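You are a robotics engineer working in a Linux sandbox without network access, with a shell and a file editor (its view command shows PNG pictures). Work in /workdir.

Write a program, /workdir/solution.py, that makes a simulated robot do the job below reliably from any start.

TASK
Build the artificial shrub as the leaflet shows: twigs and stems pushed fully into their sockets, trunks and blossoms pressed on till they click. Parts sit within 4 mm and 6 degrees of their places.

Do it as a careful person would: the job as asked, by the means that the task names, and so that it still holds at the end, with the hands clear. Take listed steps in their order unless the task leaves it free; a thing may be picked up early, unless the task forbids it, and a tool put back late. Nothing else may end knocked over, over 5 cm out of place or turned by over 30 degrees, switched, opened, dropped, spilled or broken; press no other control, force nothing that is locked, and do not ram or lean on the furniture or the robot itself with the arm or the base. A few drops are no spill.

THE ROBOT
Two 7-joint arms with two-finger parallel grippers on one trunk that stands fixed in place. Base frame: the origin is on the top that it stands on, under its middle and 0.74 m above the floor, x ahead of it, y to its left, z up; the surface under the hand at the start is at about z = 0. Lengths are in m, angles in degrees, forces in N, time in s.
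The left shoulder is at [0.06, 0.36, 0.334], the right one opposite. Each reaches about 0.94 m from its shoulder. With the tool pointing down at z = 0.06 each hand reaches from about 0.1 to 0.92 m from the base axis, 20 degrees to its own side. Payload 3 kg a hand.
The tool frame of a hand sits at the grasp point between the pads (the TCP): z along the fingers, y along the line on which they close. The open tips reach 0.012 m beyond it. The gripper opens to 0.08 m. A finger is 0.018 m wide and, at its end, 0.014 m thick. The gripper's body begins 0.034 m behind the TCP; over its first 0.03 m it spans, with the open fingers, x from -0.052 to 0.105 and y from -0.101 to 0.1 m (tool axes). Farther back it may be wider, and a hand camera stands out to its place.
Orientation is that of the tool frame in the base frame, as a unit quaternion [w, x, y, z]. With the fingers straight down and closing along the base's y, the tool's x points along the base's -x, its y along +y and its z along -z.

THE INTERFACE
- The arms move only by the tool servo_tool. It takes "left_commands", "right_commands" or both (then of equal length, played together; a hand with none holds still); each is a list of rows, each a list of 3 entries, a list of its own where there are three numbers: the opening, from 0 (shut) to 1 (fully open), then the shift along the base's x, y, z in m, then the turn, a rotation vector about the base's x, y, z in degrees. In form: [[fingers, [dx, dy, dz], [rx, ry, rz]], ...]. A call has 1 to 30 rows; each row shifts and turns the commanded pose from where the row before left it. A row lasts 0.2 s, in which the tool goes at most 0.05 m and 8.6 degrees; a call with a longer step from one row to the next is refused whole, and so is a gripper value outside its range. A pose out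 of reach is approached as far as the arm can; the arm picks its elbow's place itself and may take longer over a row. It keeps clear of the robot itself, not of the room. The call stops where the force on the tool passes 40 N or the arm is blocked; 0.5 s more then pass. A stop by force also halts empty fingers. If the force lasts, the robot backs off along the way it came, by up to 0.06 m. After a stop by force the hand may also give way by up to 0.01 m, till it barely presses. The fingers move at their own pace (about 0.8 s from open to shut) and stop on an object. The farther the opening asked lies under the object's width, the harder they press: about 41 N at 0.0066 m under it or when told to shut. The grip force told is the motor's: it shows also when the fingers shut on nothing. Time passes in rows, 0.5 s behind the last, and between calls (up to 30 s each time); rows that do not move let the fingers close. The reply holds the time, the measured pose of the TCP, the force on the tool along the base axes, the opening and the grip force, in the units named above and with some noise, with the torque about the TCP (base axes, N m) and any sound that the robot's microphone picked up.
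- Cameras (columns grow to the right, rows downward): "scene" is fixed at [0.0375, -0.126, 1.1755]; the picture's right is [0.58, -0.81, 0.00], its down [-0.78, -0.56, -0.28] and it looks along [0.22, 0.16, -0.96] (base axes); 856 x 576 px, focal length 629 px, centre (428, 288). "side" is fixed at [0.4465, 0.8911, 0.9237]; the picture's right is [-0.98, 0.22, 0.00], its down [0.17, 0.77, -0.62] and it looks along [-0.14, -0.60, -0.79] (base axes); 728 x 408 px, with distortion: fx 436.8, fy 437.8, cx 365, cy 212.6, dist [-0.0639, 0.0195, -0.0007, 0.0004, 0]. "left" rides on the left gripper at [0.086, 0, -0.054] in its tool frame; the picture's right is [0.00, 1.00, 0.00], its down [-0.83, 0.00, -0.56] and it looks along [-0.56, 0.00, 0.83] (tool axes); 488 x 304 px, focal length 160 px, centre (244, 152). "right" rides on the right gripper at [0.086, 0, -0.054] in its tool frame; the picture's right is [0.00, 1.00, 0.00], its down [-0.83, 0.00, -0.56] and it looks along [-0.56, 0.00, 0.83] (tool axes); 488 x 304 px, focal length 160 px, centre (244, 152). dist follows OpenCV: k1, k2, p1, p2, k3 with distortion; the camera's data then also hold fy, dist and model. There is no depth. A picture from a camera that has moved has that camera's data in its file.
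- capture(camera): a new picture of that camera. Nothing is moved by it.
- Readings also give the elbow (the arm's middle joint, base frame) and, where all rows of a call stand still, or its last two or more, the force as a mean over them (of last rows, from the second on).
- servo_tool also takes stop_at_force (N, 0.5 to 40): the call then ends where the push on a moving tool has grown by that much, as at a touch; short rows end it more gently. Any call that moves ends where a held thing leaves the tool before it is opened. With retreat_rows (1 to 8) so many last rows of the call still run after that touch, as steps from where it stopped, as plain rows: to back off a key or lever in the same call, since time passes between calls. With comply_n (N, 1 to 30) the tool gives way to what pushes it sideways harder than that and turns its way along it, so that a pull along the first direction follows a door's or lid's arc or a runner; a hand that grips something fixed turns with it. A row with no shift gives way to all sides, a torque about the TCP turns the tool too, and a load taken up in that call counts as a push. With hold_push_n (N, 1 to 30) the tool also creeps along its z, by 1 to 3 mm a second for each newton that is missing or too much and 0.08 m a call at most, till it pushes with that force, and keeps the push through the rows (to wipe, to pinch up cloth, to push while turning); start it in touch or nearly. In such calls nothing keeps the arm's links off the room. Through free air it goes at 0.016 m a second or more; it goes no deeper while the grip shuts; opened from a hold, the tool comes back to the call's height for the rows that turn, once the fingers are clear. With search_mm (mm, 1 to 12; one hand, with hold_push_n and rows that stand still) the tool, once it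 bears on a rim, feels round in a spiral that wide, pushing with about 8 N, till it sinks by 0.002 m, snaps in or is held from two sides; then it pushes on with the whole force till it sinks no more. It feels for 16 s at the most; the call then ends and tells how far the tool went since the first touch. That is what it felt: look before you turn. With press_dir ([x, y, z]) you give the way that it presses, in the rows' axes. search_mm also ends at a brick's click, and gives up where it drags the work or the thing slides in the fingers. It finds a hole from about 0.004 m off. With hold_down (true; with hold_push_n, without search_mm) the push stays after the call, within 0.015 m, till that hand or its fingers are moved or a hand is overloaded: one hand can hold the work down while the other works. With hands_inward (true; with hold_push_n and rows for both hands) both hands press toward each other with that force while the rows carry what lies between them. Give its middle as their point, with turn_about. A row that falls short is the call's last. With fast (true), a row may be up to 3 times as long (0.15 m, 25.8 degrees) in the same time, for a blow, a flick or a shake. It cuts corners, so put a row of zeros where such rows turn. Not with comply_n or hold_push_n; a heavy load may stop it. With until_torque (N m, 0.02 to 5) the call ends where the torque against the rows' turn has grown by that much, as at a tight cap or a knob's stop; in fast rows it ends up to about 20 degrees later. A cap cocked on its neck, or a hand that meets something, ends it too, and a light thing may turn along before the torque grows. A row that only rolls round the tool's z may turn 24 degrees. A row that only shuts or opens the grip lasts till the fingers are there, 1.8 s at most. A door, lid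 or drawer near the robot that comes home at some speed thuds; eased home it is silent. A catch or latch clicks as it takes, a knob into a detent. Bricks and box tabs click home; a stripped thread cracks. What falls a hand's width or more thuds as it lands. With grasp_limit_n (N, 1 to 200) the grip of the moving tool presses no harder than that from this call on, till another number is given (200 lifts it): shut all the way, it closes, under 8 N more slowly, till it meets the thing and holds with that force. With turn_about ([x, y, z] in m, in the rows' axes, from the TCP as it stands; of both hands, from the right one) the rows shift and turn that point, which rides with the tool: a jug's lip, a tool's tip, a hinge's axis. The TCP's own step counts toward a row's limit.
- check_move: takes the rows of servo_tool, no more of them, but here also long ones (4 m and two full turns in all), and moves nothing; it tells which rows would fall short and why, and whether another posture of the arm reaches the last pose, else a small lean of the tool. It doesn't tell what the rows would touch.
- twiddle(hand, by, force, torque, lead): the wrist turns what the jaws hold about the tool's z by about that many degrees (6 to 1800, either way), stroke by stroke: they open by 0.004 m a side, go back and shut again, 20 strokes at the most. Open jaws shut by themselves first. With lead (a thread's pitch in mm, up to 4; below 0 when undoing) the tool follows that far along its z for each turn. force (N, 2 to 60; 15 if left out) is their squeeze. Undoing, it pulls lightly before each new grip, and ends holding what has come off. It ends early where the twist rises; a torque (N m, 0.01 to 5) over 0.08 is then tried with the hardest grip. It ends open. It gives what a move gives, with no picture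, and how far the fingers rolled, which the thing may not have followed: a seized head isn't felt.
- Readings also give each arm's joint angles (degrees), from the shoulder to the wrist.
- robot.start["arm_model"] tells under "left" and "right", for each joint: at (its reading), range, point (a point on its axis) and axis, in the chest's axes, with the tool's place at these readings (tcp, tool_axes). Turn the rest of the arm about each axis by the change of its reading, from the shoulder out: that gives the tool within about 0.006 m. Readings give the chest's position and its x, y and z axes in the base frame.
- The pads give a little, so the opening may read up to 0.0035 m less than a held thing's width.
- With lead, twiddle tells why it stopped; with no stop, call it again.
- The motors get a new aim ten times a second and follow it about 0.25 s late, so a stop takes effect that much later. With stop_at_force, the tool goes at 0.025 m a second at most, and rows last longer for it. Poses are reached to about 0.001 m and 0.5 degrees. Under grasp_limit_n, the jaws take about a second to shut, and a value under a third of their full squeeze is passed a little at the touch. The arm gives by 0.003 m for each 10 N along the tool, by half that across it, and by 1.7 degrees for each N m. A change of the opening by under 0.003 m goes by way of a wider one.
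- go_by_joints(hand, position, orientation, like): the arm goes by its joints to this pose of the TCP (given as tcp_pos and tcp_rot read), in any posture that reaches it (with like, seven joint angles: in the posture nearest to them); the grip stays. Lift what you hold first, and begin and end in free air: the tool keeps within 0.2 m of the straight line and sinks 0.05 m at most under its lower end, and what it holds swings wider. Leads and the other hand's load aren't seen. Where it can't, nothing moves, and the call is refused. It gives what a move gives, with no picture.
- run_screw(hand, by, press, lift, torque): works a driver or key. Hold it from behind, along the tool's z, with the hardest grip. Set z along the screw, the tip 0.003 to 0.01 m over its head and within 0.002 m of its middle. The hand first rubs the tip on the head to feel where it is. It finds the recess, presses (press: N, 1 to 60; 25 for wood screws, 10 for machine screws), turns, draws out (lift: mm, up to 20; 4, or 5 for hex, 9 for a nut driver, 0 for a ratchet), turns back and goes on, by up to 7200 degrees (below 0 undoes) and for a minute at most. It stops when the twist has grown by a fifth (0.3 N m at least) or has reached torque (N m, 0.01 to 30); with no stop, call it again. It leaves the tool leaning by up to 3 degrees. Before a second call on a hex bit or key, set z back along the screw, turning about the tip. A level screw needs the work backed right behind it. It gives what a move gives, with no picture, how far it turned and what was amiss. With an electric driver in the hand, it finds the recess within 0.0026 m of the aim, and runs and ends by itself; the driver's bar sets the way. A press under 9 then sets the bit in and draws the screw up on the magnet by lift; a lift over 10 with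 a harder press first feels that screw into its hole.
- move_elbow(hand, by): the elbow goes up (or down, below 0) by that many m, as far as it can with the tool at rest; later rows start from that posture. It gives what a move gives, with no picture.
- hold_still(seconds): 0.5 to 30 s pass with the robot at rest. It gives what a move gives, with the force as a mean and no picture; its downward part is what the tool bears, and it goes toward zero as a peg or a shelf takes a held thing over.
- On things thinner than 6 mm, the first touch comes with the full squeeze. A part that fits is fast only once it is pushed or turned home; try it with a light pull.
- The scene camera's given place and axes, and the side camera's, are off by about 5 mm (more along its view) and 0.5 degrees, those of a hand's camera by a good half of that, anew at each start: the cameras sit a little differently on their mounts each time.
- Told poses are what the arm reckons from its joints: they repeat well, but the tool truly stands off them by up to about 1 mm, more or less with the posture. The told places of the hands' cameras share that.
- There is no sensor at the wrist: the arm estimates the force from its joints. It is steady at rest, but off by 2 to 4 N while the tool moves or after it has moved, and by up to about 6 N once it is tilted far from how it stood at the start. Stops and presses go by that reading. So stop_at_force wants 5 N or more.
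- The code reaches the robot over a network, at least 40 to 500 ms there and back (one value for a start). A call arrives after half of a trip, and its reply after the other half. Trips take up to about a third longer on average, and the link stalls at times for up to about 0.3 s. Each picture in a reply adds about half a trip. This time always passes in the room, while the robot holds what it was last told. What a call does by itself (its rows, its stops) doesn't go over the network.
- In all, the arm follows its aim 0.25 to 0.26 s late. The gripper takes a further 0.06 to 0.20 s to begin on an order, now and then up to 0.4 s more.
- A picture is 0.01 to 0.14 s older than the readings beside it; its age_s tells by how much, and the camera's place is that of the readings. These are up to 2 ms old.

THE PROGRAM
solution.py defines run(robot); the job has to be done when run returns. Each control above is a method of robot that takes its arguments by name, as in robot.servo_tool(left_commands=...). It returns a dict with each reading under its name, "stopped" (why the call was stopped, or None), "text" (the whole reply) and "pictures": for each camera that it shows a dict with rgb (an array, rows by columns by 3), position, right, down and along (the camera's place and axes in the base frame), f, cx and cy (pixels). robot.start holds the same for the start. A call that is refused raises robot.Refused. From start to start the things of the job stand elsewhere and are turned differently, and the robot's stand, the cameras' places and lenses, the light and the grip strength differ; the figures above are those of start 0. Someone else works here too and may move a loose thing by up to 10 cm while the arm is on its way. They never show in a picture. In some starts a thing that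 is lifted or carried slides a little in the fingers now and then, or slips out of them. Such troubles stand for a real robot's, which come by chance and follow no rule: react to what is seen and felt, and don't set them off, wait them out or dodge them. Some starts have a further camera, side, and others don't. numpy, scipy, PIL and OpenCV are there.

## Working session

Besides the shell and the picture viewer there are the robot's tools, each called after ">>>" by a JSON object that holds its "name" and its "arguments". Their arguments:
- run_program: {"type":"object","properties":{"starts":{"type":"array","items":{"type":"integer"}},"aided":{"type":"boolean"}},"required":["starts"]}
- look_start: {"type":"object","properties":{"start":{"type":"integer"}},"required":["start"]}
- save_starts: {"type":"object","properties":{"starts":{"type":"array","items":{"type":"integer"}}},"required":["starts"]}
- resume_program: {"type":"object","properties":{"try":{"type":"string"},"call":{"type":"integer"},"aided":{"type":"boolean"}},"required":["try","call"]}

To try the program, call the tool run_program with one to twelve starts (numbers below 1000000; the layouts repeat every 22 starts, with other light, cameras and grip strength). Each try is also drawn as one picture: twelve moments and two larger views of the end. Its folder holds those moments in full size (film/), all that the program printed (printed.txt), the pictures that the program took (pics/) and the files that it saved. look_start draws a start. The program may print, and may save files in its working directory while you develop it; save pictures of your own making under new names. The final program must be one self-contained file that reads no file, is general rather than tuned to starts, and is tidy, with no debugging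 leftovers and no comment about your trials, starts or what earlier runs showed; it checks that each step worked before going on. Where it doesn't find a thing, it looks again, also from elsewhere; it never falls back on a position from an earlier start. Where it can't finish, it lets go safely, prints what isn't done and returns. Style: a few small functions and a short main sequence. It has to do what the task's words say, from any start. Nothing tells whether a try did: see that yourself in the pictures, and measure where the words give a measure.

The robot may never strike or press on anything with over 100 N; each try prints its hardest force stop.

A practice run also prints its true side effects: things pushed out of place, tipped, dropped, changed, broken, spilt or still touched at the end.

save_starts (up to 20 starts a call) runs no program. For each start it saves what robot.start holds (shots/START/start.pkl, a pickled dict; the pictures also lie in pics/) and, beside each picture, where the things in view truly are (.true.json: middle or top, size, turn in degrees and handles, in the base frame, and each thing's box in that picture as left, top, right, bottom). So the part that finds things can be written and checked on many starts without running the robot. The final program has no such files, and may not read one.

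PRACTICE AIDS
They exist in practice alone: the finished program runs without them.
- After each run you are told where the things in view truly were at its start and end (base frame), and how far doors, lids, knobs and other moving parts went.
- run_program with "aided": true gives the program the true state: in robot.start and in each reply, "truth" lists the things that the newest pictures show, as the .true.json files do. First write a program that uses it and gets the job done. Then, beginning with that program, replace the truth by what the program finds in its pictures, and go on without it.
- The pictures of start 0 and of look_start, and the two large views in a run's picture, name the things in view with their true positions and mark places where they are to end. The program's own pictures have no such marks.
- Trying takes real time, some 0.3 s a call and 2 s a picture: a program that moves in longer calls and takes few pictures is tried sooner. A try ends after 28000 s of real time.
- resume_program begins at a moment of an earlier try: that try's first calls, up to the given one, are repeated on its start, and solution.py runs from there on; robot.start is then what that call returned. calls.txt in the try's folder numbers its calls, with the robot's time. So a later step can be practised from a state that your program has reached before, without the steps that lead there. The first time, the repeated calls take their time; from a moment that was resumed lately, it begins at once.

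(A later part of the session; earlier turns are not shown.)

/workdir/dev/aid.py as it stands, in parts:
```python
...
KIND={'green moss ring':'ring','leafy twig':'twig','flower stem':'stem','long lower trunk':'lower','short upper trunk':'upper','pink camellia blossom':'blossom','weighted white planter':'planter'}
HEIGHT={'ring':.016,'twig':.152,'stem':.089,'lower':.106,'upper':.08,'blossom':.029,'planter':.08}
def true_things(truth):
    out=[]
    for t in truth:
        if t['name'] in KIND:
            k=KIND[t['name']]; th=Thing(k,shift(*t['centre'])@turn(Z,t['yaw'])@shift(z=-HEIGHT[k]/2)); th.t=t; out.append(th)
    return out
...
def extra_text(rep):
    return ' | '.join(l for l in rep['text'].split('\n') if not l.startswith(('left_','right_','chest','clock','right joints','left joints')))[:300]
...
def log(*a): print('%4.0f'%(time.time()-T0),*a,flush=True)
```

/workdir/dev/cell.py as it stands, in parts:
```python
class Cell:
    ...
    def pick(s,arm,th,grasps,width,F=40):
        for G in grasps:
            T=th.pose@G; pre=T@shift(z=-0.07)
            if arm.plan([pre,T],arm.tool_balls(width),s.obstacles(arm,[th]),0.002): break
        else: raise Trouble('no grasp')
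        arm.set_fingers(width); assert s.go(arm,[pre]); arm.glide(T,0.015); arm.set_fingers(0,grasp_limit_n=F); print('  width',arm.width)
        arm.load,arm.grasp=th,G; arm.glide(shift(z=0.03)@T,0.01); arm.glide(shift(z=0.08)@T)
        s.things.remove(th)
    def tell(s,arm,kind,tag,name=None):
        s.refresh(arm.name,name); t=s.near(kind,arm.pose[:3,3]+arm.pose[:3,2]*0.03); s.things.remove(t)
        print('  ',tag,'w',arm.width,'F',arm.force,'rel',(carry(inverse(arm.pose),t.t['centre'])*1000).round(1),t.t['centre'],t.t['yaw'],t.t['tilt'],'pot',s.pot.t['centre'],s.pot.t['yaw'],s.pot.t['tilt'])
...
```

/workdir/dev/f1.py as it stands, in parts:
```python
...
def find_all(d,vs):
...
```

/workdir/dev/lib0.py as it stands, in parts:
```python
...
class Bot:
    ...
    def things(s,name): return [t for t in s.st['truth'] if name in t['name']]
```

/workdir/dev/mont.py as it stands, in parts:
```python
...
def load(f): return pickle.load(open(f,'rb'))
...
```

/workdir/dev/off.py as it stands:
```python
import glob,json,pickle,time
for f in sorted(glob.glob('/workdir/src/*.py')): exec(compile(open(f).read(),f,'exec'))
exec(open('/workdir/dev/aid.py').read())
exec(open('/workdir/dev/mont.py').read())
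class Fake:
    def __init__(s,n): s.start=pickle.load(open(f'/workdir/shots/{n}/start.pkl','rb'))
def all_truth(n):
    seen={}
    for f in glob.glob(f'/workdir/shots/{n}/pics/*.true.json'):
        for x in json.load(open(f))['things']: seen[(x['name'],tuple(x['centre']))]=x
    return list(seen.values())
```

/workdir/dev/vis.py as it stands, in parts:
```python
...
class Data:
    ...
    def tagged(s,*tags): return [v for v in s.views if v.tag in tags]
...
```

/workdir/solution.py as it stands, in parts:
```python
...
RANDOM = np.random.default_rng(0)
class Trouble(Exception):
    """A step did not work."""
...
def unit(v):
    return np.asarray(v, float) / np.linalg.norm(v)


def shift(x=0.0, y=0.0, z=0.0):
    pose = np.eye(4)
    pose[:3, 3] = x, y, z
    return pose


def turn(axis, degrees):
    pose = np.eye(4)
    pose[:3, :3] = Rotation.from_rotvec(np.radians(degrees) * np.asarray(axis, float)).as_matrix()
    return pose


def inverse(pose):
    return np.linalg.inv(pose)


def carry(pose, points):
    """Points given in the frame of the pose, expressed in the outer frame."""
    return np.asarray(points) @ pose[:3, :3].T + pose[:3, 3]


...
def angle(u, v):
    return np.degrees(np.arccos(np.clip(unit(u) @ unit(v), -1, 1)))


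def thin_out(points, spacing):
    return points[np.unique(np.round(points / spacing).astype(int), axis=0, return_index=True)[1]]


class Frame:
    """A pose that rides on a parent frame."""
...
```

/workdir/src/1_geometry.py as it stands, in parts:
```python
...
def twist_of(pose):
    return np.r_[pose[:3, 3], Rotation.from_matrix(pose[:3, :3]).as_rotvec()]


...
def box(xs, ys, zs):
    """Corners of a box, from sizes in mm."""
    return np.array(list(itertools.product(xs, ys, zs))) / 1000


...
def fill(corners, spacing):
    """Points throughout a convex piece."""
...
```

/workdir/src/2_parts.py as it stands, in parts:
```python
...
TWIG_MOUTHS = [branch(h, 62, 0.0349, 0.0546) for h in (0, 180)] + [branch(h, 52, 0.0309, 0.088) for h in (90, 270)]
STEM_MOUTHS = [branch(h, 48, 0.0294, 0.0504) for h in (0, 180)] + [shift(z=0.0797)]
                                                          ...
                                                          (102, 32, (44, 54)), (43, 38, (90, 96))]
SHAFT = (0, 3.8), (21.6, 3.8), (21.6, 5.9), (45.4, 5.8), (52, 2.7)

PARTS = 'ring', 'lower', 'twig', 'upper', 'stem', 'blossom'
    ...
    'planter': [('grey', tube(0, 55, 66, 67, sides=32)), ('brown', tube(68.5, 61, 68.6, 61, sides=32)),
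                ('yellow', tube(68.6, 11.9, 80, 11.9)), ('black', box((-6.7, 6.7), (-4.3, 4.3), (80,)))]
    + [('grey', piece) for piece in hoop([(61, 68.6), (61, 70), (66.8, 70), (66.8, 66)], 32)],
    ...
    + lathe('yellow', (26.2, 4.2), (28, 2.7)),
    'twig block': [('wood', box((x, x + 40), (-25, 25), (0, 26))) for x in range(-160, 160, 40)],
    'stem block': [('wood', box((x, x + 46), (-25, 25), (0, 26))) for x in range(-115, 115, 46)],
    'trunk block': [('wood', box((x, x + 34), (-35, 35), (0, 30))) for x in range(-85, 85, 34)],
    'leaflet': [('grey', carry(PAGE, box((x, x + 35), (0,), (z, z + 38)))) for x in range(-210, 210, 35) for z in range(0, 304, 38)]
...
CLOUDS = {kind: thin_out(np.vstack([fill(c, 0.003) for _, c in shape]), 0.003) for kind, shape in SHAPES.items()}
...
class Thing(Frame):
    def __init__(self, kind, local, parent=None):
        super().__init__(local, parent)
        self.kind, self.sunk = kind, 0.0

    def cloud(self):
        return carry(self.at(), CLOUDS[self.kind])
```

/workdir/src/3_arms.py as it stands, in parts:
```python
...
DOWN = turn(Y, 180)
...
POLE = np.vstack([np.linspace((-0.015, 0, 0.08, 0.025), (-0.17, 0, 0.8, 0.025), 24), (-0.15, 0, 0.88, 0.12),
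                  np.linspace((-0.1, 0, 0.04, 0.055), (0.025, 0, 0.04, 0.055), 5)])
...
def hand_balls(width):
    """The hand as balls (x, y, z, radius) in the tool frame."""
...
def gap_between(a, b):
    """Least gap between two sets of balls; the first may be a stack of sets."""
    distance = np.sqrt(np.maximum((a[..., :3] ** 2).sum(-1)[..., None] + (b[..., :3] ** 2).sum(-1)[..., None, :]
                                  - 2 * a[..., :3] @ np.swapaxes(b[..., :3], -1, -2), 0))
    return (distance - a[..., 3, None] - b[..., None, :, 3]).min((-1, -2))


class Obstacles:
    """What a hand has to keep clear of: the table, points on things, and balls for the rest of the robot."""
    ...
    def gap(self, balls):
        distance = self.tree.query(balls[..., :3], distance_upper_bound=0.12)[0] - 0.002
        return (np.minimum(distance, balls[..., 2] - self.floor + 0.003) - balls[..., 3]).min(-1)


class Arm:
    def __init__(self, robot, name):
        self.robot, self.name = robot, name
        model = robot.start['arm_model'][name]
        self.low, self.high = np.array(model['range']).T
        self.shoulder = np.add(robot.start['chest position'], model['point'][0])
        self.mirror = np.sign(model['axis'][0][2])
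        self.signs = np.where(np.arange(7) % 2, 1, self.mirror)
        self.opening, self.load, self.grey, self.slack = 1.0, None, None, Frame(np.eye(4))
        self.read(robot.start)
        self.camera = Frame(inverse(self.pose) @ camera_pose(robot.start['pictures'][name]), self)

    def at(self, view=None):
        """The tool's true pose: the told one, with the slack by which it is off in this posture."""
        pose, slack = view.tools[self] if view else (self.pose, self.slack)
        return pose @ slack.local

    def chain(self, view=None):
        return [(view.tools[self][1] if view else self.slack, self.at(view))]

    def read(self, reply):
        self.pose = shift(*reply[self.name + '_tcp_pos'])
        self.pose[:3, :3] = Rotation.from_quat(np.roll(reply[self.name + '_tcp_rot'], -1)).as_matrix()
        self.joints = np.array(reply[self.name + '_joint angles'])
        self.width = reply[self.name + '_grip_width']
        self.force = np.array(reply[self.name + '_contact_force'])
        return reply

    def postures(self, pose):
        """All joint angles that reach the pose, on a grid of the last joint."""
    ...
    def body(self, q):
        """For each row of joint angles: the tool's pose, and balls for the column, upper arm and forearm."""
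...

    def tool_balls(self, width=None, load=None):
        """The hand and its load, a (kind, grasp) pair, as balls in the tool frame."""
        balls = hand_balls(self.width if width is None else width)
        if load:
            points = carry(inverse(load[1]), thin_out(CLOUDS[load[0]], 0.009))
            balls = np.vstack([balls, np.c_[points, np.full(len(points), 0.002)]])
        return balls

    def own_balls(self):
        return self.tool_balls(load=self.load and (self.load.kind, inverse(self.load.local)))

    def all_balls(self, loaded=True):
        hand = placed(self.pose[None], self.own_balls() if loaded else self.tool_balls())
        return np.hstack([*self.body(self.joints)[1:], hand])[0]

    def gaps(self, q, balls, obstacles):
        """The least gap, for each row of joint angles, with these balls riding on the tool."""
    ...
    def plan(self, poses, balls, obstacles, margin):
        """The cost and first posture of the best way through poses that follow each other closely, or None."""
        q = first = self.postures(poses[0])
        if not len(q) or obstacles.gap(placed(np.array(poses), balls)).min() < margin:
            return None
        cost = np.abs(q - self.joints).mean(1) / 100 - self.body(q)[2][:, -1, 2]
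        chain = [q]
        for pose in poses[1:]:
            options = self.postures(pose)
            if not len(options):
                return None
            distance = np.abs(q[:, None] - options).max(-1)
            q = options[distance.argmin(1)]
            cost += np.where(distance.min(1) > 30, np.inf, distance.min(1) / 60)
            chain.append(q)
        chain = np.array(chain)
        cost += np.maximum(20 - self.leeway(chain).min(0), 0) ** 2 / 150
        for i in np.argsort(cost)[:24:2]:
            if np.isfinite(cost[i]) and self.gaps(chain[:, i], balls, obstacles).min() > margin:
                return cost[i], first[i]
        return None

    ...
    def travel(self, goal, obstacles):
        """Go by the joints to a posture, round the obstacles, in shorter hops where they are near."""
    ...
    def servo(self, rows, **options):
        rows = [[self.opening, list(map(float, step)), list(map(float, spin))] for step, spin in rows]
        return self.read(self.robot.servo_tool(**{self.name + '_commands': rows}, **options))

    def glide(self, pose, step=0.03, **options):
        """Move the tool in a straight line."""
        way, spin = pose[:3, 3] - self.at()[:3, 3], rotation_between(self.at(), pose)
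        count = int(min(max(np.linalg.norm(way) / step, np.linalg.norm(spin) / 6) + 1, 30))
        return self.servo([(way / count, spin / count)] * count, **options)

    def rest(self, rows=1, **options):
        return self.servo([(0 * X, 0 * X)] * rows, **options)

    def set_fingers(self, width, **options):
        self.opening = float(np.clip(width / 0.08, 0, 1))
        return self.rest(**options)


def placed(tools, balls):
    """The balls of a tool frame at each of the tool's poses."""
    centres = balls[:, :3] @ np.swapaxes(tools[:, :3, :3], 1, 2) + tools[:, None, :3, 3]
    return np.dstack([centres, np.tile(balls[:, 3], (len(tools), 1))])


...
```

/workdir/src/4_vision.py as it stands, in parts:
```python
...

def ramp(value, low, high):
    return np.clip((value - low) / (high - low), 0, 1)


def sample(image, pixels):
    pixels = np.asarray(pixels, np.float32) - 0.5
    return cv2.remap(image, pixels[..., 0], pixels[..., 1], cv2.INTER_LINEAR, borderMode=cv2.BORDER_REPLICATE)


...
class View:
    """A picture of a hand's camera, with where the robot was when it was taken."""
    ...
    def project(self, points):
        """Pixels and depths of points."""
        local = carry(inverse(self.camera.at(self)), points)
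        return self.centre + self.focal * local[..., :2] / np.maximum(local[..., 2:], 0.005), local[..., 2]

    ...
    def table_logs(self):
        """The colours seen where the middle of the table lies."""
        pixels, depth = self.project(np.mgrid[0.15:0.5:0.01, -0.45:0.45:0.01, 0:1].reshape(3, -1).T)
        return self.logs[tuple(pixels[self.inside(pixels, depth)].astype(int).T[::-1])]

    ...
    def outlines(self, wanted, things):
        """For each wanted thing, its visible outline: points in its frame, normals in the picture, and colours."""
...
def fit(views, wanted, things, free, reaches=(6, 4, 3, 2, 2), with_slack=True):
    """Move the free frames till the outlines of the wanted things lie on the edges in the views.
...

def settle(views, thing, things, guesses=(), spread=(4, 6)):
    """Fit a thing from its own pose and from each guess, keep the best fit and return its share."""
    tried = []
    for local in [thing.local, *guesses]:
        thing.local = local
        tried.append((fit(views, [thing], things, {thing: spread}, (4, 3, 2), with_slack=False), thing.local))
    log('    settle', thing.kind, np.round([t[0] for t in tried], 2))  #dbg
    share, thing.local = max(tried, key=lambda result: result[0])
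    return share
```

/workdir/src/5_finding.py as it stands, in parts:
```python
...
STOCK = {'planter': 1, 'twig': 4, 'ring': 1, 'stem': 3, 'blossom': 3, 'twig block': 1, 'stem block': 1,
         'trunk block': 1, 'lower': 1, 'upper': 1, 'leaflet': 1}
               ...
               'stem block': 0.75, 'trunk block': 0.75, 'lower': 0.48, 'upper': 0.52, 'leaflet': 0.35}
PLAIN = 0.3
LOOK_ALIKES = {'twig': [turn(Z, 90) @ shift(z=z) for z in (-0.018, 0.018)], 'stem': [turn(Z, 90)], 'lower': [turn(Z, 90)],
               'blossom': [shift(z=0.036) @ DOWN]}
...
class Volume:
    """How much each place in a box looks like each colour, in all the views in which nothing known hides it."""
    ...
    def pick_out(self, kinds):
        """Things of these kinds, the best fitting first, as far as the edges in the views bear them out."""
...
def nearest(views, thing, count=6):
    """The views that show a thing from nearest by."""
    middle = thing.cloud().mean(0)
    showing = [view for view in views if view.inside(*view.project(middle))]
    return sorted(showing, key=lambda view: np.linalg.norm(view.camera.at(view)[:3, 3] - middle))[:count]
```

```bash
cd /workdir && python3 - <<'E'
s=open('src/4_vision.py').read()
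a=s.index("def settle(")
s=s[:a]+'''def settle(views, thing, things, guesses=(), spread=(4, 6), retries=4):
    """Fit a thing from its own pose and from each guess, then from around the best while that is poor."""
    def attempt(local):
        thing.local = local
        return fit(views, [thing], things, {thing: spread}, (4, 3, 2), with_slack=False), thing.local

    tried = [attempt(local) for local in [thing.local, *guesses]]
    middle = shift(*CLOUDS[thing.kind].mean(0))
    for scale in np.linspace(0, 1, retries):
        share, local = max(tried, key=lambda result: result[0])
        if 0.1 < share < CLEAR:
            move, spin = RANDOM.normal(0, scale, (2, 3))
            tried.append(attempt(local @ middle @ shift(*move * spread[0] / 2000) @ turn(spin, spread[1]) @ inverse(middle)))
    log('    settle', thing.kind, np.round([t[0] for t in tried], 2))  #dbg
    share, thing.local = max(tried, key=lambda result: result[0])
    return share


'''
s=s.replace("def ramp(","PLAIN, CLEAR = 0.3, 0.55\n\n\ndef ramp(")
open('src/4_vision.py','w').write(s)
s=open('src/5_finding.py').read()
s=s.replace("PLAIN = 0.3\n","")
open('src/5_finding.py','w').write(s)
s=open('src/3_arms.py').read()
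s=s.replace('''    def all_balls(self, loaded=True):
        hand = placed(self.pose[None], self.own_balls() if loaded else self.tool_balls())
        return np.hstack([*self.body(self.joints)[1:], hand])[0]
''','''    def all_balls(self, loaded=True, joints=None):
        tool, *links = self.body(self.joints if joints is None else joints)
        return np.hstack([*links, placed(tool, self.own_balls() if loaded else self.tool_balls())])[0]
''')
a=s.index("    def tool_balls("); b=s.index("    def all_balls(")
s=s[:a]+'''    def own_balls(self):
        """The hand and its load as balls in the tool frame."""
        if not self.load:
            return hand_balls(self.width)
        points = carry(self.load.local, thin_out(CLOUDS[self.load.kind], 0.009))
        return np.vstack([hand_balls(self.width), np.c_[points, np.full(len(points), 0.002)]])

'''+s[b:]
s=s.replace("else self.tool_balls())","else hand_balls(self.width))")
s=s.replace('''        q = first = self.postures(poses[0])
        if not len(q) or obstacles.gap(placed(np.array(poses), balls)).min() < margin:
            return None
''','''        if obstacles.gap(placed(np.array(poses), balls)).min() < margin:
            return None
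        q = first = self.postures(poses[0])
        if not len(q):
            return None
''')
open('src/3_arms.py','w').write(s)
E
cat > src/6_cell.py <<'E'
# ---------------------------------------------------------------- looking round

PARK = np.array([-80.0, -20, 0, 115, 0, 85, 0])
SURVEY = (0.55, 0.1), (0.36, 0.1), (0.17, 0.1), (0.36, 0.34), (0.55, 0.34), (0.55, 0.58), (0.36, 0.58), (0.17, 0.62)
DIRECTIONS = np.array([(turn(Z, heading) @ turn(Y, -rise))[:3, 0] for rise in range(0, 90, 12) for heading in range(0, 360, 20)])
ON_TABLE = (5, 5, 0.01), (0.001, 0.001, 4)


def aimed(eye, target, roll):
    """Pose of a camera at the eye that looks at the target."""
    along = unit(target - eye)
    right = unit(np.cross(along, Z + 0.001 * X))
    pose = shift(*eye)
    pose[:3, :3] = np.c_[right, np.cross(along, right), along]
    return pose @ turn(Z, roll)


class Cell:
    """The robot and all that it knows of the things on its table."""

    def __init__(self, robot):
        self.robot, self.things, self.views = robot, [], []
        self.arms = [Arm(robot, 'left'), Arm(robot, 'right')]

    def other(self, arm):
        return self.arms[arm is self.arms[0]]

    def all(self, kind):
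        return [thing for thing in self.things if thing.kind == kind]

    def obstacles(self, arm, without=(), floor=0.0, other_at=None):
        clouds = [thing.cloud() for thing in self.things if thing not in without and thing.parent not in self.arms]
        balls = self.other(arm).all_balls(joints=other_at) + (0, 0, 0, 0.028)
        return Obstacles(np.vstack(clouds + [-Z]), np.vstack([POLE, balls]), floor)

    def snap(self, arm):
        reply = self.robot.capture(camera=arm.name)
        view = View(reply['pictures'][arm.name], arm, self.arms)
        keep(self, view, reply)  #dbg
        return view

    def park(self, arm, floor=0.0):
        if np.abs(arm.joints - PARK).max() > 15:
            arm.travel(PARK, self.obstacles(arm, floor=floor))

    def look_from(self, arm, eyes, target, obstacles, dip=14):
        """A view of the target from the first of the eyes that the hand's camera gets to, or None."""
        for eye in eyes:
            poses = [aimed(eye, target, roll) @ turn(X, -dip) @ inverse(arm.camera.local) for roll in range(0, 360, 45)]
            plans = list(filter(None, [arm.plan([pose], arm.own_balls(), obstacles, 0.012) for pose in poses]))
            if plans:
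                arm.travel(min(plans, key=lambda plan: plan[0])[1], obstacles)
                return self.snap(arm)
        return None

    def sight_lines(self, arm, targets, distance):
        """The directions from which nothing hides the targets."""
        rays = np.array(targets)[:, None, None] + DIRECTIONS[:, None] * np.arange(0.018, distance, 0.004)[:, None]
        near = cKDTree(np.vstack([thing.cloud() for thing in self.things])).query(rays, distance_upper_bound=0.01)[0]
        robot = np.vstack([POLE, self.other(arm).all_balls(loaded=False), arm.body(arm.joints)[1][0]])
        hidden = gap_between(np.concatenate([rays, 0 * rays[..., :1]], 3), robot) < 0
        return DIRECTIONS[~(hidden | (near < 0.003).any(2)).any(0)]

    def look_round(self, arm, target, count, distance=0.2):
        """Views of a place from above and from different sides."""
        views, obstacles = [], self.obstacles(arm)
        directions = self.sight_lines(arm, [target], distance)
        directions = directions[directions[:, 2] > 0.7]
        for _ in range(count):
            now = unit(arm.camera.at()[:3, 3] - target)
            directions = sorted(directions, key=lambda d: angle(d, now))
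            view = self.look_from(arm, [target + distance * d for d in directions], target, obstacles)
            if view:
                views.append(view)
                directions = [d for d in directions if angle(d, arm.camera.at()[:3, 3] - target) > 45]
        return views

    def fly_over(self, floor):
        """Views of the whole table from above."""
        self.views = []
        for arm in self.arms:
            self.park(self.other(arm), floor)
            side, views, obstacles = np.sign(arm.shoulder[1]), [], self.obstacles(arm, floor=floor)
            for x, y in SURVEY[::int(side)] + RANDOM.uniform(-0.02, 0.02, (len(SURVEY), 2)):
                target = np.array([0.6 * x + 0.13, side * (0.7 * y + 0.1), 0])
                views.append(self.look_from(arm, [np.array([x, side * y, z]) for z in (0.41, 0.5)], target, obstacles, 0))
            self.views += filter(None, views)
            arm.grey = np.median(np.vstack([view.table_logs() for view in views if view]), axis=0)

    def missing(self, kinds):
        return [kind for kind in kinds for _ in range(STOCK[kind] - len(self.all(kind)))]

    def find(self, *kinds):
        if self.missing(kinds):
            self.things += Volume(self.views, self.things).pick_out(self.missing(kinds))

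    def calibrate(self, views):
        """Find how the cameras sit on the hands, from how the things look in the views."""
        free = {thing: (3, 5) if thing.kind in PARTS else ON_TABLE for thing in self.things if thing.kind != 'leaflet'}
        share = fit(views, list(free), self.things, {**free, **{arm.camera: (5, 0.4) for arm in self.arms}},
                    (3, 2, 2) if len(free) > 1 else (7, 5, 4, 3, 2))
        log('calibrated %.2f' % share)  #dbg

    def take_stock(self):
        """Find all things on the table."""
        for arm in self.arms:
            arm.glide(shift(z=max(0.36 - arm.pose[2, 3], 0)) @ arm.pose)
        for _ in range(3):
            self.fly_over(0.265)
            self.find('planter')
            if self.all('planter'):
                break
        else:
            raise Trouble('the planter is not to be seen')
        self.calibrate(self.views)
        self.find('twig', 'ring', 'stem', 'blossom')
        self.find('twig block', 'stem block', 'trunk block', 'lower', 'upper', 'leaflet')
        planter, close = self.all('planter')[0], []
        for arm in self.arms[::-1]:
            self.park(self.other(arm))
            close += self.look_round(arm, planter.at()[:3, 3] + 0.08 * Z, 3, 0.17)
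        settle(close, planter, self.things, [planter.local @ turn(Z, a) for a in range(30, 180, 30)], ON_TABLE, 0)
        self.calibrate(self.views + close)

    def find_again(self):
        """Look over the table anew for what is no longer where it was."""
        self.fly_over(0.2)
        for thing in [thing for thing in self.things if not thing.parent and thing.kind != 'leaflet']:
            spread = (4, 6) if thing.kind in PARTS else ON_TABLE
            if settle(nearest(self.views, thing), thing, self.things, spread=spread) < 0.4 and thing.kind != 'planter':
                self.things.remove(thing)
        self.find(*STOCK)


E
cat > src/7_job.py <<'E'
# ---------------------------------------------------------------- planning

ALL_ROUND = range(0, 360, 30)
# For each part: what it goes into or onto, its seats there, and over how long a way it is engaged.
JOINTS = {'ring': ('planter', [shift(z=0.066)], 0.014),
          'lower': ('planter', [shift(z=0.058)], 0.022),
          'twig': ('lower', [mouth @ shift(z=-0.0212) for mouth in TWIG_MOUTHS], 0.0212),
          'upper': ('lower', [shift(z=0.09)], 0.016),
          'stem': ('upper', [mouth @ shift(z=-0.0212) for mouth in STEM_MOUTHS], 0.0212),
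          'blossom': ('stem', [shift(z=0.0793)], 0.0095)}
# Where each part is held: height, headings, width there, and how much wider the fingers open.
HANDLES = {'ring': (0.015, ALL_ROUND, 0.055, 0.02), 'lower': (0.095, (90, 270), 0.0206, 0.028),
           'twig': (0.131, (90, 270), 0.02, 0.03), 'upper': (0.068, ALL_ROUND, 0.0145, 0.028),
           'stem': (0.080, ALL_ROUND, 0.0095, 0.028), 'blossom': (0.017, ALL_ROUND, 0.044, 0.022)}
SQUEEZE = {'ring': 15, 'blossom': 20}
CLICKS = 'lower', 'upper', 'blossom'
TILTS = 0, 15, -15, 30, -30, 45, -45, 60, -60
RUN_UP = 0.035


def open_seats(cell, kind):
    host_kind, seats, _ = JOINTS[kind]
    taken = [thing.seat for thing in cell.all(kind) if thing.seat]
    return [Frame(seat, host) for host in cell.all(host_kind) if host.seat or host_kind == 'planter' for seat in seats
            if not any(other.parent is host and other.local is seat for other in taken)]


def backed(pose, distance):
    return pose @ shift(z=-distance)


def pick_plan(arm, thing, grasp, obstacles):
    tool = thing.at() @ grasp
    return arm.plan([backed(tool, 0.07), backed(tool, 0.035), tool, shift(z=0.03) @ tool],
                    hand_balls(sum(HANDLES[thing.kind][2:])), obstacles, 0.002)


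def place_plan(arm, kind, seat, grasp, obstacles):
    """The cost, first posture and spin of the best way to put a part that is held so into its seat, or None."""
    plans = []
    for spin in (0, 180) if kind in ('lower', 'upper') else ALL_ROUND:
        pose = seat.at() @ turn(Z, spin)
        poses = [pose @ shift(z=z) @ grasp for z in (JOINTS[kind][2] + RUN_UP, JOINTS[kind][2], 0)]
        plan = arm.plan(poses + [backed(poses[-1], 0.05)], hand_balls(HANDLES[kind][2] + 0.016), obstacles, -0.002 if kind == 'ring' else 0.002)
        if plan:
            plans.append((*plan, spin))
    return min(plans, key=lambda plan: plan[0], default=None)


def choose(cell, kind):
    """The part, seat, arm and grasp for the next step, with the hand as little tilted as can be."""
    planter = cell.all('planter')[0]
    loose = sorted((thing for thing in cell.all(kind) if not thing.parent),
                   key=lambda thing: np.linalg.norm((thing.at() - planter.at())[:2, 3]))
    height, headings, _, _ = HANDLES[kind]
    for thing in loose:
        obstacles = {arm: cell.obstacles(arm, [thing], other_at=PARK) for arm in cell.arms}
        for tilts in [TILTS[:1], *zip(TILTS[1::2], TILTS[2::2])]:
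            options = []
            for arm, tilt in itertools.product(cell.arms, tilts):
                grasps = [shift(z=height) @ turn(Z, heading) @ DOWN @ turn(Y, tilt) for heading in headings]
                picks = [(plan[0], grasp) for grasp in grasps if (plan := pick_plan(arm, thing, grasp, obstacles[arm]))]
                if picks:
                    cost, grasp = min(picks, key=lambda pick: pick[0])
                    options += [(cost + plan[0], thing, seat, arm, grasp) for seat in open_seats(cell, kind)
                                if (plan := place_plan(arm, kind, seat, grasp, obstacles[arm]))]
            if options:
                log('chose', kind, thing.at()[:3, 3].round(3), 'tilts', tilts)  #dbg
                return min(options, key=lambda option: option[0])[1:]
    raise Trouble(f'no {kind} can be taken to its place')


# ---------------------------------------------------------------- handling

def pick_up(cell, arm, thing, grasp):
    _, _, width, play = HANDLES[thing.kind]
    cell.park(cell.other(arm))
    arm.set_fingers(width + play)
    plan = pick_plan(arm, thing, grasp, cell.obstacles(arm, [thing]))
    arm.travel(plan[1], cell.obstacles(arm))
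    view = cell.snap(arm)
    if settle([view], thing, cell.things, spread=((2, 2, 0.5), (0.5, 0.5, 3))) < PLAIN:
        raise Trouble(f'the {thing.kind} is not where it was')
    check(cell, thing, 'before grasp')  #dbg
    arm.glide(backed(thing.at() @ grasp, 0.04))
    arm.glide(thing.at() @ grasp, 0.012)
    arm.set_fingers(0, grasp_limit_n=SQUEEZE.get(thing.kind, 40))
    log('  width', arm.width)  #dbg
    thing.parent, thing.local, arm.load = arm, inverse(grasp), thing
    for rise, step in ((0.03, 0.01), (0.03, 0.03)):
        arm.glide(shift(z=rise) @ arm.at(), step)
    share = settle([cell.snap(arm)], thing, cell.things, spread=(2, 3))
    log('  in hand', (twist_of(grasp @ thing.local) * ([1000] * 3 + [57] * 3)).round(1))  #dbg
    check(cell, thing, 'lifted')  #dbg
    if share < PLAIN:
        raise Trouble(f'the {thing.kind} is not in the hand')


def watch(cell, arm, seat):
    """Bring the other hand's camera to where it sees best what this hand's camera cannot tell."""
    watcher, thing = cell.other(arm), arm.load
    mouth, axis = carry(seat.at(), JOINTS[thing.kind][2] * Z), seat.at()[:3, 2]
    blind = unit(np.cross(axis, np.cross(axis, arm.camera.at()[:3, 3] - mouth)))
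    directions = cell.sight_lines(watcher, [mouth + 0.004 * axis, thing.at()[:3, 3]], 0.2)
    directions = sorted(directions, key=lambda d: (d @ blind) ** 2 + (d @ axis) ** 2 / 2 + (d[2] - 0.5) ** 2
                        - 0.15 * d @ unit(watcher.shoulder - mouth))
    eyes = [mouth + distance * d for d in directions[:40] for distance in (0.19, 0.25)]
    obstacles = cell.obstacles(watcher)
    obstacles.balls = np.vstack([obstacles.balls, *placed(np.array([backed(arm.pose, 0.05), shift(*-0.025 * axis) @ arm.pose]),
                                                          hand_balls(0.08) + (0, 0, 0, 0.028))])
    return cell.look_from(watcher, eyes, mouth, obstacles)


def measure(cell, views, thing, seat):
    """Where the part stands against its seat."""
    hosts = [frame for frame, _ in seat.parent.chain()]
    free = {host: {'planter': ((1, 1, 0.01), (0.01, 0.01, 1)), 'stem': (0.3, 3)}.get(host.kind, (0.2, 0.3)) for host in hosts}
    share = fit(views, [thing] + hosts, cell.things, {thing: (2, 3), **free}, (4, 3, 2, 2))
    offset = inverse(seat.at()) @ thing.at()
    log('  measured %.2f' % share, (offset[:3, 3] * 1000).round(1), 'tilt %.1f' % angle(offset[:3, 2], Z))  #dbg
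    check(cell, thing, 'measured', views, seat.parent)  #dbg
    return offset


def put_in(cell, arm, seat):
    thing, depth = arm.load, JOINTS[arm.load.kind][2]
    obstacles = cell.obstacles(arm)
    plan = place_plan(arm, thing.kind, seat, inverse(thing.local), obstacles)
    if not plan:
        raise Trouble(f'the {thing.kind} cannot be brought to its place')

    def goal(gap):
        return seat.at() @ turn(Z, plan[2]) @ shift(z=depth + gap) @ inverse(thing.local)

    arm.travel(plan[1], obstacles)
    views = [cell.snap(arm)]
    measure(cell, views, thing, seat)
    arm.glide(goal(0.012))
    watched = watch(cell, arm, seat)
    log('  watcher', watched and watched.arm.camera.at()[:3, 3] - seat.at()[:3, 3])  #dbg
    cameras = cell.arms if watched else [arm]
    views += filter(None, [watched, cell.snap(arm)])
    measure(cell, views, thing, seat)
    for _ in range(3):
        arm.glide(goal(0.004), 0.01)
        views = views[-2:] + [cell.snap(camera) for camera in cameras]
        offset = measure(cell, views, thing, seat)
        if np.linalg.norm(offset[:2, 3]) < 0.0004:
            break
    arm.glide(goal(0.002), 0.01)
    axis = seat.at()[:3, 2]
    arm.rest(2); F0 = arm.force; p0 = arm.pose[:3, 3]  #dbg
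    for step in [0.002] * 3 + [(depth - 0.006) / 2] * 2 + [0.001] * 6:
        reply = arm.servo([(-axis * step / 2, 0 * X)] * 2 + [(0 * X, 0 * X)] * 2)
        log('    at %.1f' % (1000 * (depth + 0.002 + (arm.pose[:3, 3] - p0) @ axis)), 'F %.1f' % ((arm.force - F0) @ axis), arm.force - F0, extra_text(reply))  #dbg
        if (arm.force - F0) @ axis > (12 if thing.kind in CLICKS else 4) or 'snap' in reply['text']:
            break
    thing.sunk = depth + 0.001 if thing.kind not in ('ring', 'blossom') else 0
    measure(cell, [cell.snap(camera) for camera in cameras], thing, seat)
    arm.set_fingers(arm.width + 0.016)
    thing.local, thing.parent, thing.seat, arm.load = inverse(seat.parent.at()) @ thing.at(), seat.parent, seat, None
    arm.glide(backed(arm.at(), 0.05), 0.015)
    measure(cell, [cell.snap(camera) for camera in cameras], thing, seat)


def run(robot):
    cell = restore(robot)  #dbg
    if not cell.things:  #dbg
        cell.take_stock()
    for kind in PARTS:
        while open_seats(cell, kind):
            checkpoint(cell)  #dbg
            thing, seat, arm, grasp = choose(cell, kind)
            pick_up(cell, arm, thing, grasp)
            put_in(cell, arm, seat)
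    for arm in cell.arms:
        cell.park(arm)
E
sed -i 's/self.kind, self.sunk = kind, 0.0/self.kind, self.sunk, self.seat = kind, 0.0, None/' src/2_parts.py
cat > dev/hooks.py <<'E'
# ---- development hooks
import os, io, base64, zlib
KIND2={**KIND,**{k:k for k in('twig block','stem block','trunk block','leaflet')}}
STATE={'n':0,'truth':[],'calls':0,'ck':0}
class Counter:
    def __init__(s,robot): s.r=robot; s.start=robot.start; s.Refused=robot.Refused
    def __getattr__(s,name):
        f=getattr(s.r,name)
        def g(**k):
            STATE['calls']+=1; rep=f(**k)
            t=extra_text(rep)
            if name!='capture' and name!='check_move' and ('heard' in t or rep.get('stopped') or 'reach' in t): log('      reply',name,t[:200])
            return rep
        return g
def keep(cell,view,reply):
    view.truth=reply.get('truth',[]); STATE['truth']=view.truth; STATE['last']=view; STATE['n']+=1; view.n=STATE['n']
def true_of(thing,truth):
    c=thing.at()[:3,3]+thing.at()[:3,2]*HEIGHT.get(thing.kind,0)/2
    t=min((t for t in truth if KIND2.get(t['name'])==thing.kind),key=lambda t:np.linalg.norm(t['centre']-c),default=None)
    return '' if not t else '%s err %s tilt %.0f/%d'%(thing.kind,((c-t['centre'])*1000).round(1),angle(thing.at()[:3,2],Z),t['tilt'])
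def overlay2(v,wanted,things,centre,half=50,k=4):
    c=v.project(centre)[0]; o=np.round(np.clip(c,0,v.size)-half); M=np.array([[k,0,-k*(o[0]-.5)-.5],[0,k,-k*(o[1]-.5)-.5]])
    im=cv2.warpAffine((255*(v.image[...,::-1]/255)**.55).astype(np.uint8),M,(2*half*k,)*2,flags=cv2.INTER_CUBIC)
    for th,col,ol in v.outlines(wanted,things):
        for p in v.project(carry(th.at(v),ol[:,:3]))[0]: cv2.circle(im,tuple(((p-o)*k).astype(int)),1,(255,255,0) if th is wanted[0] else (0,255,255),-1)
    return im
def check(cell,thing,tag,views=None,host=None):
    views=(views or [STATE['last']])[-2:]; truth=[t for v in views for t in v.truth]
    if truth: log('      ',tag,true_of(thing,truth),'|',true_of(host,truth) if host else '')
    ims=[overlay2(v,[thing]+([host] if host else []),cell.things,thing.at(v)[:3,3]+thing.at(v)[:3,2]*(.012 if host else HEIGHT[thing.kind]/2),*((50,4) if host else(100,2))) for v in views]
    cv2.imwrite('v%03d_%s.jpg'%(STATE['n'],thing.kind),np.hstack(ims))
def state_of(cell):
    ix=lambda p:None if p is None else ('arm',cell.arms.index(p)) if p in cell.arms else cell.things.index(p)
    return dict(things=[(t.kind,t.local,ix(t.parent),t.sunk,t.seat and [i for i,s in enumerate(JOINTS[t.kind][1]) if s is t.seat.local][0]) for t in cell.things],
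        arms=[(a.camera.local,a.grey,a.opening) for a in cell.arms],model=cell.robot.start['arm_model'],chest=cell.robot.start['chest position'],calls=STATE['calls'],n=STATE['n'],ck=STATE['ck'],joints=[a.joints for a in cell.arms])
def checkpoint(cell):
    STATE['ck']+=1; pickle.dump(state_of(cell),open('ck%02d.pkl'%STATE['ck'],'wb')); log('CHECKPOINT',STATE['ck'],'call',STATE['calls'])
    if STATE['ck']==1: log('things',len(cell.things),'missing',cell.missing(STOCK))
RESUME=None
def restore(robot):
    robot=Counter(robot)
    if not RESUME: return Cell(robot)
    return rebuild(robot,pickle.loads(zlib.decompress(base64.b64decode(RESUME))))
def rebuild(robot,S):
    pic=dict(position=[0,0,0],right=X,down=Y,along=Z)
    robot.start={**robot.start,'arm_model':S['model'],'chest position':S['chest'],'pictures':dict(left=pic,right=pic)}; cell=Cell(robot); STATE.update(calls=S['calls'],n=S['n'],ck=S['ck']-1)
    for a,(c,g,o) in zip(cell.arms,S['arms']): a.camera.local,a.grey,a.opening=c,g,o
    cell.things=[Thing(k,l) for k,l,*_ in S['things']]
    for t,(k,l,p,sunk,seat) in zip(cell.things,S['things']):
        t.parent=None if p is None else cell.arms[p[1]] if isinstance(p,tuple) else cell.things[p]; t.sunk=sunk
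        if isinstance(p,tuple): t.parent.load=t
        if seat is not None: t.seat=Frame(JOINTS[k][1][seat],t.parent)
    return cell
E
cat > dev/b.sh <<'E'
#!/bin/bash
# dev build; optional: run folder and checkpoint number to resume from, then extra files
cd /workdir; cat src/*.py dev/aid.py dev/hooks.py > solution.py
if [ -n "$1" ] && [ "$1" != - ]; then python3 - "$1" "$2" <<'P'
import sys,zlib,base64,pickle
b=open('/workdir/runs/%s/ck%02d.pkl'%(sys.argv[1],int(sys.argv[2])),'rb').read()
open('/workdir/solution.py','a').write('RESUME=%r\n'%base64.b64encode(zlib.compress(b))); print('resume at call',pickle.loads(b)['calls'])
P
fi
shift; shift; [ -n "$1" ] && cat "$@" >> solution.py
python3 -c "import ast;ast.parse(open('solution.py').read())"
E
bash dev/b.sh
```

```text
(no output)
```

>>> {"name": "run_program", "arguments": {"starts": [1,4], "aided": true}}

```text
start 1: the program crashed; ended at 117 s after 60 calls; force stops 0; side effects: none; picture: runs/023_start1/film.png
truly, at the start (base frame, m): green moss ring middle [0.411, -0.361, 0.008], turned -75.0 degrees; leafy twig middle [0.51, 0.523, 0.076], turned 26.0 degrees; leafy twig middle [0.214, 0.491, 0.076], turned -180.0 degrees; leafy twig middle [0.41, 0.397, 0.076], turned -13.0 degrees; leafy twig middle [0.369, 0.233, 0.086], turned -44.0 degrees; flower stem middle [0.251, -0.184, 0.045], turned 26.0 degrees; flower stem middle [0.247, -0.024, 0.045], turned -174.0 degrees; flower stem middle [0.403, -0.184, 0.045], turned -176.0 degrees; long lower trunk middle [0.155, 0.214, 0.053], turned -130.0 degrees; short upper trunk middle [0.149, 0.075, 0.04], turned 23.0 degrees; pink camellia blossom middle [0.155, -0.216, 0.015], turned -131.0 degrees; pink camellia blossom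 middle [0.456, 0.061, 0.015], turned 101.0 degrees; pink camellia blossom middle [0.31, -0.294, 0.015], turned 2.0 degrees; leaflet middle [0.613, -0.264, 0.133], turned -89.0 degrees; stem block middle [0.36, -0.112, 0.013], turned -82.0 degrees; twig block middle [0.368, 0.371, 0.013], turned -89.0 degrees
truly, at the end (base frame, m): green moss ring middle [0.411, -0.361, 0.008], turned -75.0 degrees; leafy twig middle [0.51, 0.523, 0.076], turned 26.0 degrees; leafy twig middle [0.214, 0.491, 0.076], turned -180.0 degrees; leafy twig middle [0.41, 0.397, 0.076], turned -13.0 degrees; leafy twig middle [0.369, 0.233, 0.086], turned -44.0 degrees; flower stem middle [0.251, -0.184, 0.045], turned 26.0 degrees; flower stem middle [0.247, -0.024, 0.045], turned -174.0 degrees; flower stem middle [0.403, -0.184, 0.045], turned -176.0 degrees; long lower trunk middle [0.155, 0.214, 0.053], turned -130.0 degrees; short upper trunk middle [0.149, 0.075, 0.04], turned 23.0 degrees; pink camellia blossom middle [0.155, -0.216, 0.015], turned -131.0 degrees; pink camellia blossom middle [0.456, 0.061, 0.015], turned 101.0 degrees; pink camellia blossom middle [0.31, -0.294, 0.015], turned 2.0 degrees; weighted white planter middle [0.32, 0.1, 0.04], turned -90.0 degrees; stem block middle [0.36, -0.112, 0.013], turned -82.0 degrees; trunk block middle [0.24, 0.33, 0.015], turned -90.0 degrees
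  36 calibrated 0.66
  41     settle twig [0.81 0.38 0.32]
  42     settle twig [0.78 0.37 0.35]
  42     settle stem [0.76 0.56]
  43     settle stem [0.78 0.52]
  43     settle ring [0.82]
  43     settle stem [0.7  0.49]
  44     settle twig [0.76 0.38 0.3 ]
  44     settle blossom [0.85 0.65]
  45     settle blossom [0.82 0.58]
  45     settle blossom [0.77 0.58]
  45     settle twig [0.72 0.31 0.3 ]
  52     settle lower [0.82 0.2 ]
  53     settle upper [0.83]
  82     settle planter [0.49 0.49 0.49 0.49 0.49 0.5 ]
  87 calibrated 0.78
  87 CHECKPOINT 1 call 60
  87 things 18 missing []
Traceback (most recent call last):
  File "solution.py", line 1098, in run
    thing, seat, arm, grasp = choose(cell, kind)
                              ~~~~~~^^^^^^^^^^^^
  File "solution.py", line 995, in choose
    raise Trouble(f'no {kind} can be taken to its place')
<run_path>.Trouble: no ring can be taken to its place

start 4: the program crashed; ended at 105 s after 60 calls; force stops 0; side effects: none; picture: runs/023_start4/film.png
truly, at the start (base frame, m): green moss ring middle [0.271, -0.426, 0.008], turned -88.0 degrees; leafy twig middle [0.432, 0.435, 0.076], turned 174.0 degrees; leafy twig middle [0.169, 0.009, 0.076], turned 123.0 degrees; leafy twig middle [0.392, 0.241, 0.076], turned 163.0 degrees; leafy twig middle [0.485, -0.039, 0.076], turned -132.0 degrees; flower stem middle [0.242, -0.298, 0.045], turned 21.0 degrees; flower stem middle [0.451, -0.206, 0.045], turned -173.0 degrees; flower stem middle [0.376, -0.53, 0.045], turned 64.0 degrees; long lower trunk middle [0.098, 0.194, 0.053], turned -162.0 degrees; short upper trunk middle [0.269, 0.342, 0.04], turned -130.0 degrees; pink camellia blossom middle [0.162, -0.165, 0.015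], turned -21.0 degrees; pink camellia blossom middle [0.188, -0.451, 0.015], turned 169.0 degrees; pink camellia blossom middle [0.454, -0.378, 0.015], turned -106.0 degrees; leaflet middle [0.618, -0.39, 0.133], turned -89.0 degrees; leaflet middle [0.896, 0.3, 0.133], turned 90.0 degrees; stem block middle [0.36, -0.29, 0.013], turned -90.0 degrees
truly, at the end (base frame, m): green moss ring middle [0.271, -0.426, 0.008], turned -88.0 degrees; leafy twig middle [0.432, 0.435, 0.076], turned 174.0 degrees; leafy twig middle [0.169, 0.009, 0.076], turned 123.0 degrees; leafy twig middle [0.392, 0.241, 0.076], turned 163.0 degrees; leafy twig middle [0.485, -0.039, 0.076], turned -132.0 degrees; flower stem middle [0.242, -0.298, 0.045], turned 21.0 degrees; flower stem middle [0.451, -0.206, 0.045], turned -173.0 degrees; flower stem middle [0.376, -0.53, 0.045], turned 64.0 degrees; long lower trunk middle [0.098, 0.194, 0.053], turned -162.0 degrees; short upper trunk middle [0.269, 0.342, 0.04], turned -130.0 degrees; pink camellia blossom middle [0.162, -0.165, 0.015], turned -21.0 degrees; pink camellia blossom middle [0.188, -0.451, 0.015], turned 169.0 degrees; pink camellia blossom middle [0.454, -0.378, 0.015], turned -106.0 degrees; weighted white planter middle [0.32, -0.05, 0.04], turned -90.0 degrees; stem block middle [0.36, -0.29, 0.013], turned -90.0 degrees; trunk block middle [0.24, 0.18, 0.015], turned -90.0 degrees
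  36 calibrated 0.63
  41     settle twig [0.88 0.36 0.3 ]
  42     settle twig [0.85 0.39 0.35]
  43     settle twig [0.87 0.39 0.39]
  43     settle twig [0.86 0.41 0.43]
  44     settle stem [0.76 0.57]
  44     settle stem [0.79 0.55]
  44     settle blossom [0.84 0.63]
  45     settle blossom [0.83 0.63]
  46     settle ring [0.82]
  46     settle stem [0.81 0.6 ]
  46     settle blossom [0.72 0.54]
  53     settle lower [0.83 0.25]
  53     settle upper [0.79]
  63 off right [  1.  -3.  15. 141.   9.  76.  31.] [ 13.  -3.   4. 141.   9.  76.  31.]
  81     settle planter [0.42 0.42 0.43 0.43 0.44 0.43]
  85 calibrated 0.81
  85 CHECKPOINT 1 call 60
  85 things 18 missing []
Traceback (most recent call last):
  File "solution.py", line 1098, in run
    thing, seat, arm, grasp = choose(cell, kind)
                              ~~~~~~^^^^^^^^^^^^
  File "solution.py", line 995, in choose
    raise Trouble(f'no {kind} can be taken to its place')
<run_path>.Trouble: no ring can be taken to its place
```

```bash
cd /workdir && sed -n 1,14p dev/p1.py | cut -c1-220; python3 - <<'E'
s=open('src/7_job.py').read()
s=s.replace("'ring': (0.015,","'ring': (0.017,")
open('src/7_job.py','w').write(s)
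s=open('src/3_arms.py').read()
s=s.replace("distance_upper_bound=0.12)[0] - 0.002","distance_upper_bound=0.12)[0] - 0.001").replace("balls[..., 2] - self.floor + 0.003","balls[..., 2] - self.floor + 0.002")
open('src/3_arms.py','w').write(s)
s=open('src/6_cell.py').read()
s=s.replace('''        settle(close, planter, self.things, [planter.local @ turn(Z, a) for a in range(30, 180, 30)], ON_TABLE, 0)
        self.calibrate(self.views + close)
''','''        self.calibrate(self.views + close)
        turn_to_slot(planter, close)
''')
s=s.replace('''class Cell:''','''def turn_to_slot(planter, views):
    """Turn the planter till its slot covers the dark patch on the boss."""
    def light(pose):
        slot = carry(pose, fill(SLOT, 0.001))[None]
        return sum(sample(view.logs, view.project(slot)[0]).mean() for view in views)

    planter.local = min((planter.local @ turn(Z, spin) for spin in range(0, 180, 3)), key=light)
    log('slot', np.degrees(np.arctan2(*planter.local[1::-1, 0])))  #dbg
    fit(views, [planter], [planter], {planter: ON_TABLE}, (2, 2))
    log('slot', np.degrees(np.arctan2(*planter.local[1::-1, 0])))  #dbg


class Cell:''')
open('src/6_cell.py','w').write(s)
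s=open('src/2_parts.py').read()
s=s.replace("('black', box((-6.7, 6.7), (-4.3, 4.3), (80,)))","('black', SLOT)").replace("SHAFT = (0","SLOT = box((-6.7, 6.7), (-4.3, 4.3), (80,))\nSHAFT = (0")
open('src/2_parts.py','w').write(s)
E
ls runs/023_start1; sed -n 40,62p runs/023_start1/calls.txt | cut -c1-100
```

```text
exec(open('/workdir/dev/off.py').read())
GRIPS={'ring':(0.017,range(0,360,30),0.054,0.078),'lower':(0.095,(90,270),0.021,0.05),'upper':(0.068,range(0,360,30),0.015,0.045),
 'twig':(0.131,(90,270),0.02,0.05),'stem':(0.080,range(0,360,30),0.0095,0.04),'blossom':(0.017,range(0,360,30),0.044,0.072)}
TILTS=(0,15,-15,30,-30,45,-45,60,-60)
def grasps(kind):
    h,azs,w,o=GRIPS[kind]
    return [(t,a,shift(z=h)@turn(Z,a)@DOWN@turn(Y,t)) for t in TILTS for a in azs]
def job(n):
    r=Fake(n); arms=[Arm(r,'left'),Arm(r,'right')]
    for a in arms:
        s=1 if a.name=='left' else -1
        a.joints=np.array([-80,-20,0,115,0,85,0.])
    tr=all_truth(n); th=true_things(tr)
    pots=[t for t in th if t.kind=='planter']
calls.txt
ck01.pkl
film
film.png
pics
printed.txt
solution.py
40 77.0 s go_by_joints
41 77.3 s capture
42 80.1 s go_by_joints
43 80.4 s capture
44 85.1 s go_by_joints
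45 87.6 s go_by_joints
46 90.0 s go_by_joints
47 91.4 s go_by_joints
48 91.7 s capture
49 95.0 s go_by_joints
50 98.1 s go_by_joints
51 101.0 s go_by_joints
52 103.3 s go_by_joints
53 106.1 s go_by_joints
54 106.5 s capture
55 108.8 s go_by_joints
56 110.3 s go_by_joints
57 110.6 s capture
58 114.6 s go_by_joints
59 116.2 s go_by_joints
60 116.5 s capture
```

```bash
cd /workdir && sed -n 15,19p dev/p1.py | cut -c1-260; cat > dev/mklay.py <<'E'
__name__='x'
exec(open('/workdir/dev/f1.py').read())
L={}
for n,run in((6,'022_start28'),(7,'021_start7'),(20,'021_start20')):
    d=Data(run); things,V=find_all(d,d.tagged('survey')); L[n]=[(t.kind,t.local) for t in things]; print(n,len(things))
for n in range(22):
    if n in L: continue
    tr=all_truth(n)
    for f in glob.glob(f'/workdir/runs/02[012]_start{n}/data.pkl'): tr=load(f)['truth']
    tr=list({(t['name'],tuple(np.round(t['centre'],2))):t for t in tr if t['centre'][0]<.72}.values())
    L[n]=[(t.kind,t.local) for t in true_things(tr)]+[(t['name'],shift(*t['centre'][:2])@turn(Z,t['yaw'])) for t in tr if 'block' in t['name'] or t['name']=='leaflet']
    if 'planter' not in [k for k,_ in L[n]]: print(n,'no planter',[(t['name'],t['centre'][:2]) for t in tr if 'block' in t['name'] or t['name']=='leaflet'])
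pickle.dump(L,open('/workdir/dev/layouts.pkl','wb'))
E
python3 dev/mklay.py
```

```text
    if not pots:
        sb=[t for t in tr if t['name'] in('stem block','twig block')][0]
        y=sb['centre'][1]+(.245 if sb['name']=='stem block' else -.265); y=min((-.15,-.05,.05,.15),key=lambda v:abs(v-y))
        pots=[Thing('planter',shift(.32,y,0)@turn(Z,-90))]
    pot=pots[0]; loose=[t for t in th if t.kind!='planter' and t.t['tilt']==0]
6 18
7 18
20 18
1 no planter [('leaflet', [0.613, -0.264]), ('stem block', [0.36, -0.112]), ('twig block', [0.368, 0.371])]
4 no planter [('leaflet', [0.618, -0.39]), ('stem block', [0.36, -0.29])]
5 no planter [('leaflet', [0.622, -0.275]), ('stem block', [0.364, -0.181])]
10 no planter [('leaflet', [0.614, -0.304]), ('twig block', [0.47, 0.286]), ('stem block', [0.36, -0.19])]
14 no planter [('leaflet', [0.6, -0.329]), ('twig block', [0.347, 0.307]), ('stem block', [0.344, -0.151])]
16 no planter [('leaflet', [0.563, -0.433]), ('stem block', [0.367, -0.272]), ('twig block', [0.365, 0.248])]
18 no planter [('leaflet', [0.619, -0.263]), ('stem block', [0.36, -0.19]), ('twig block', [0.429, 0.334])]
```

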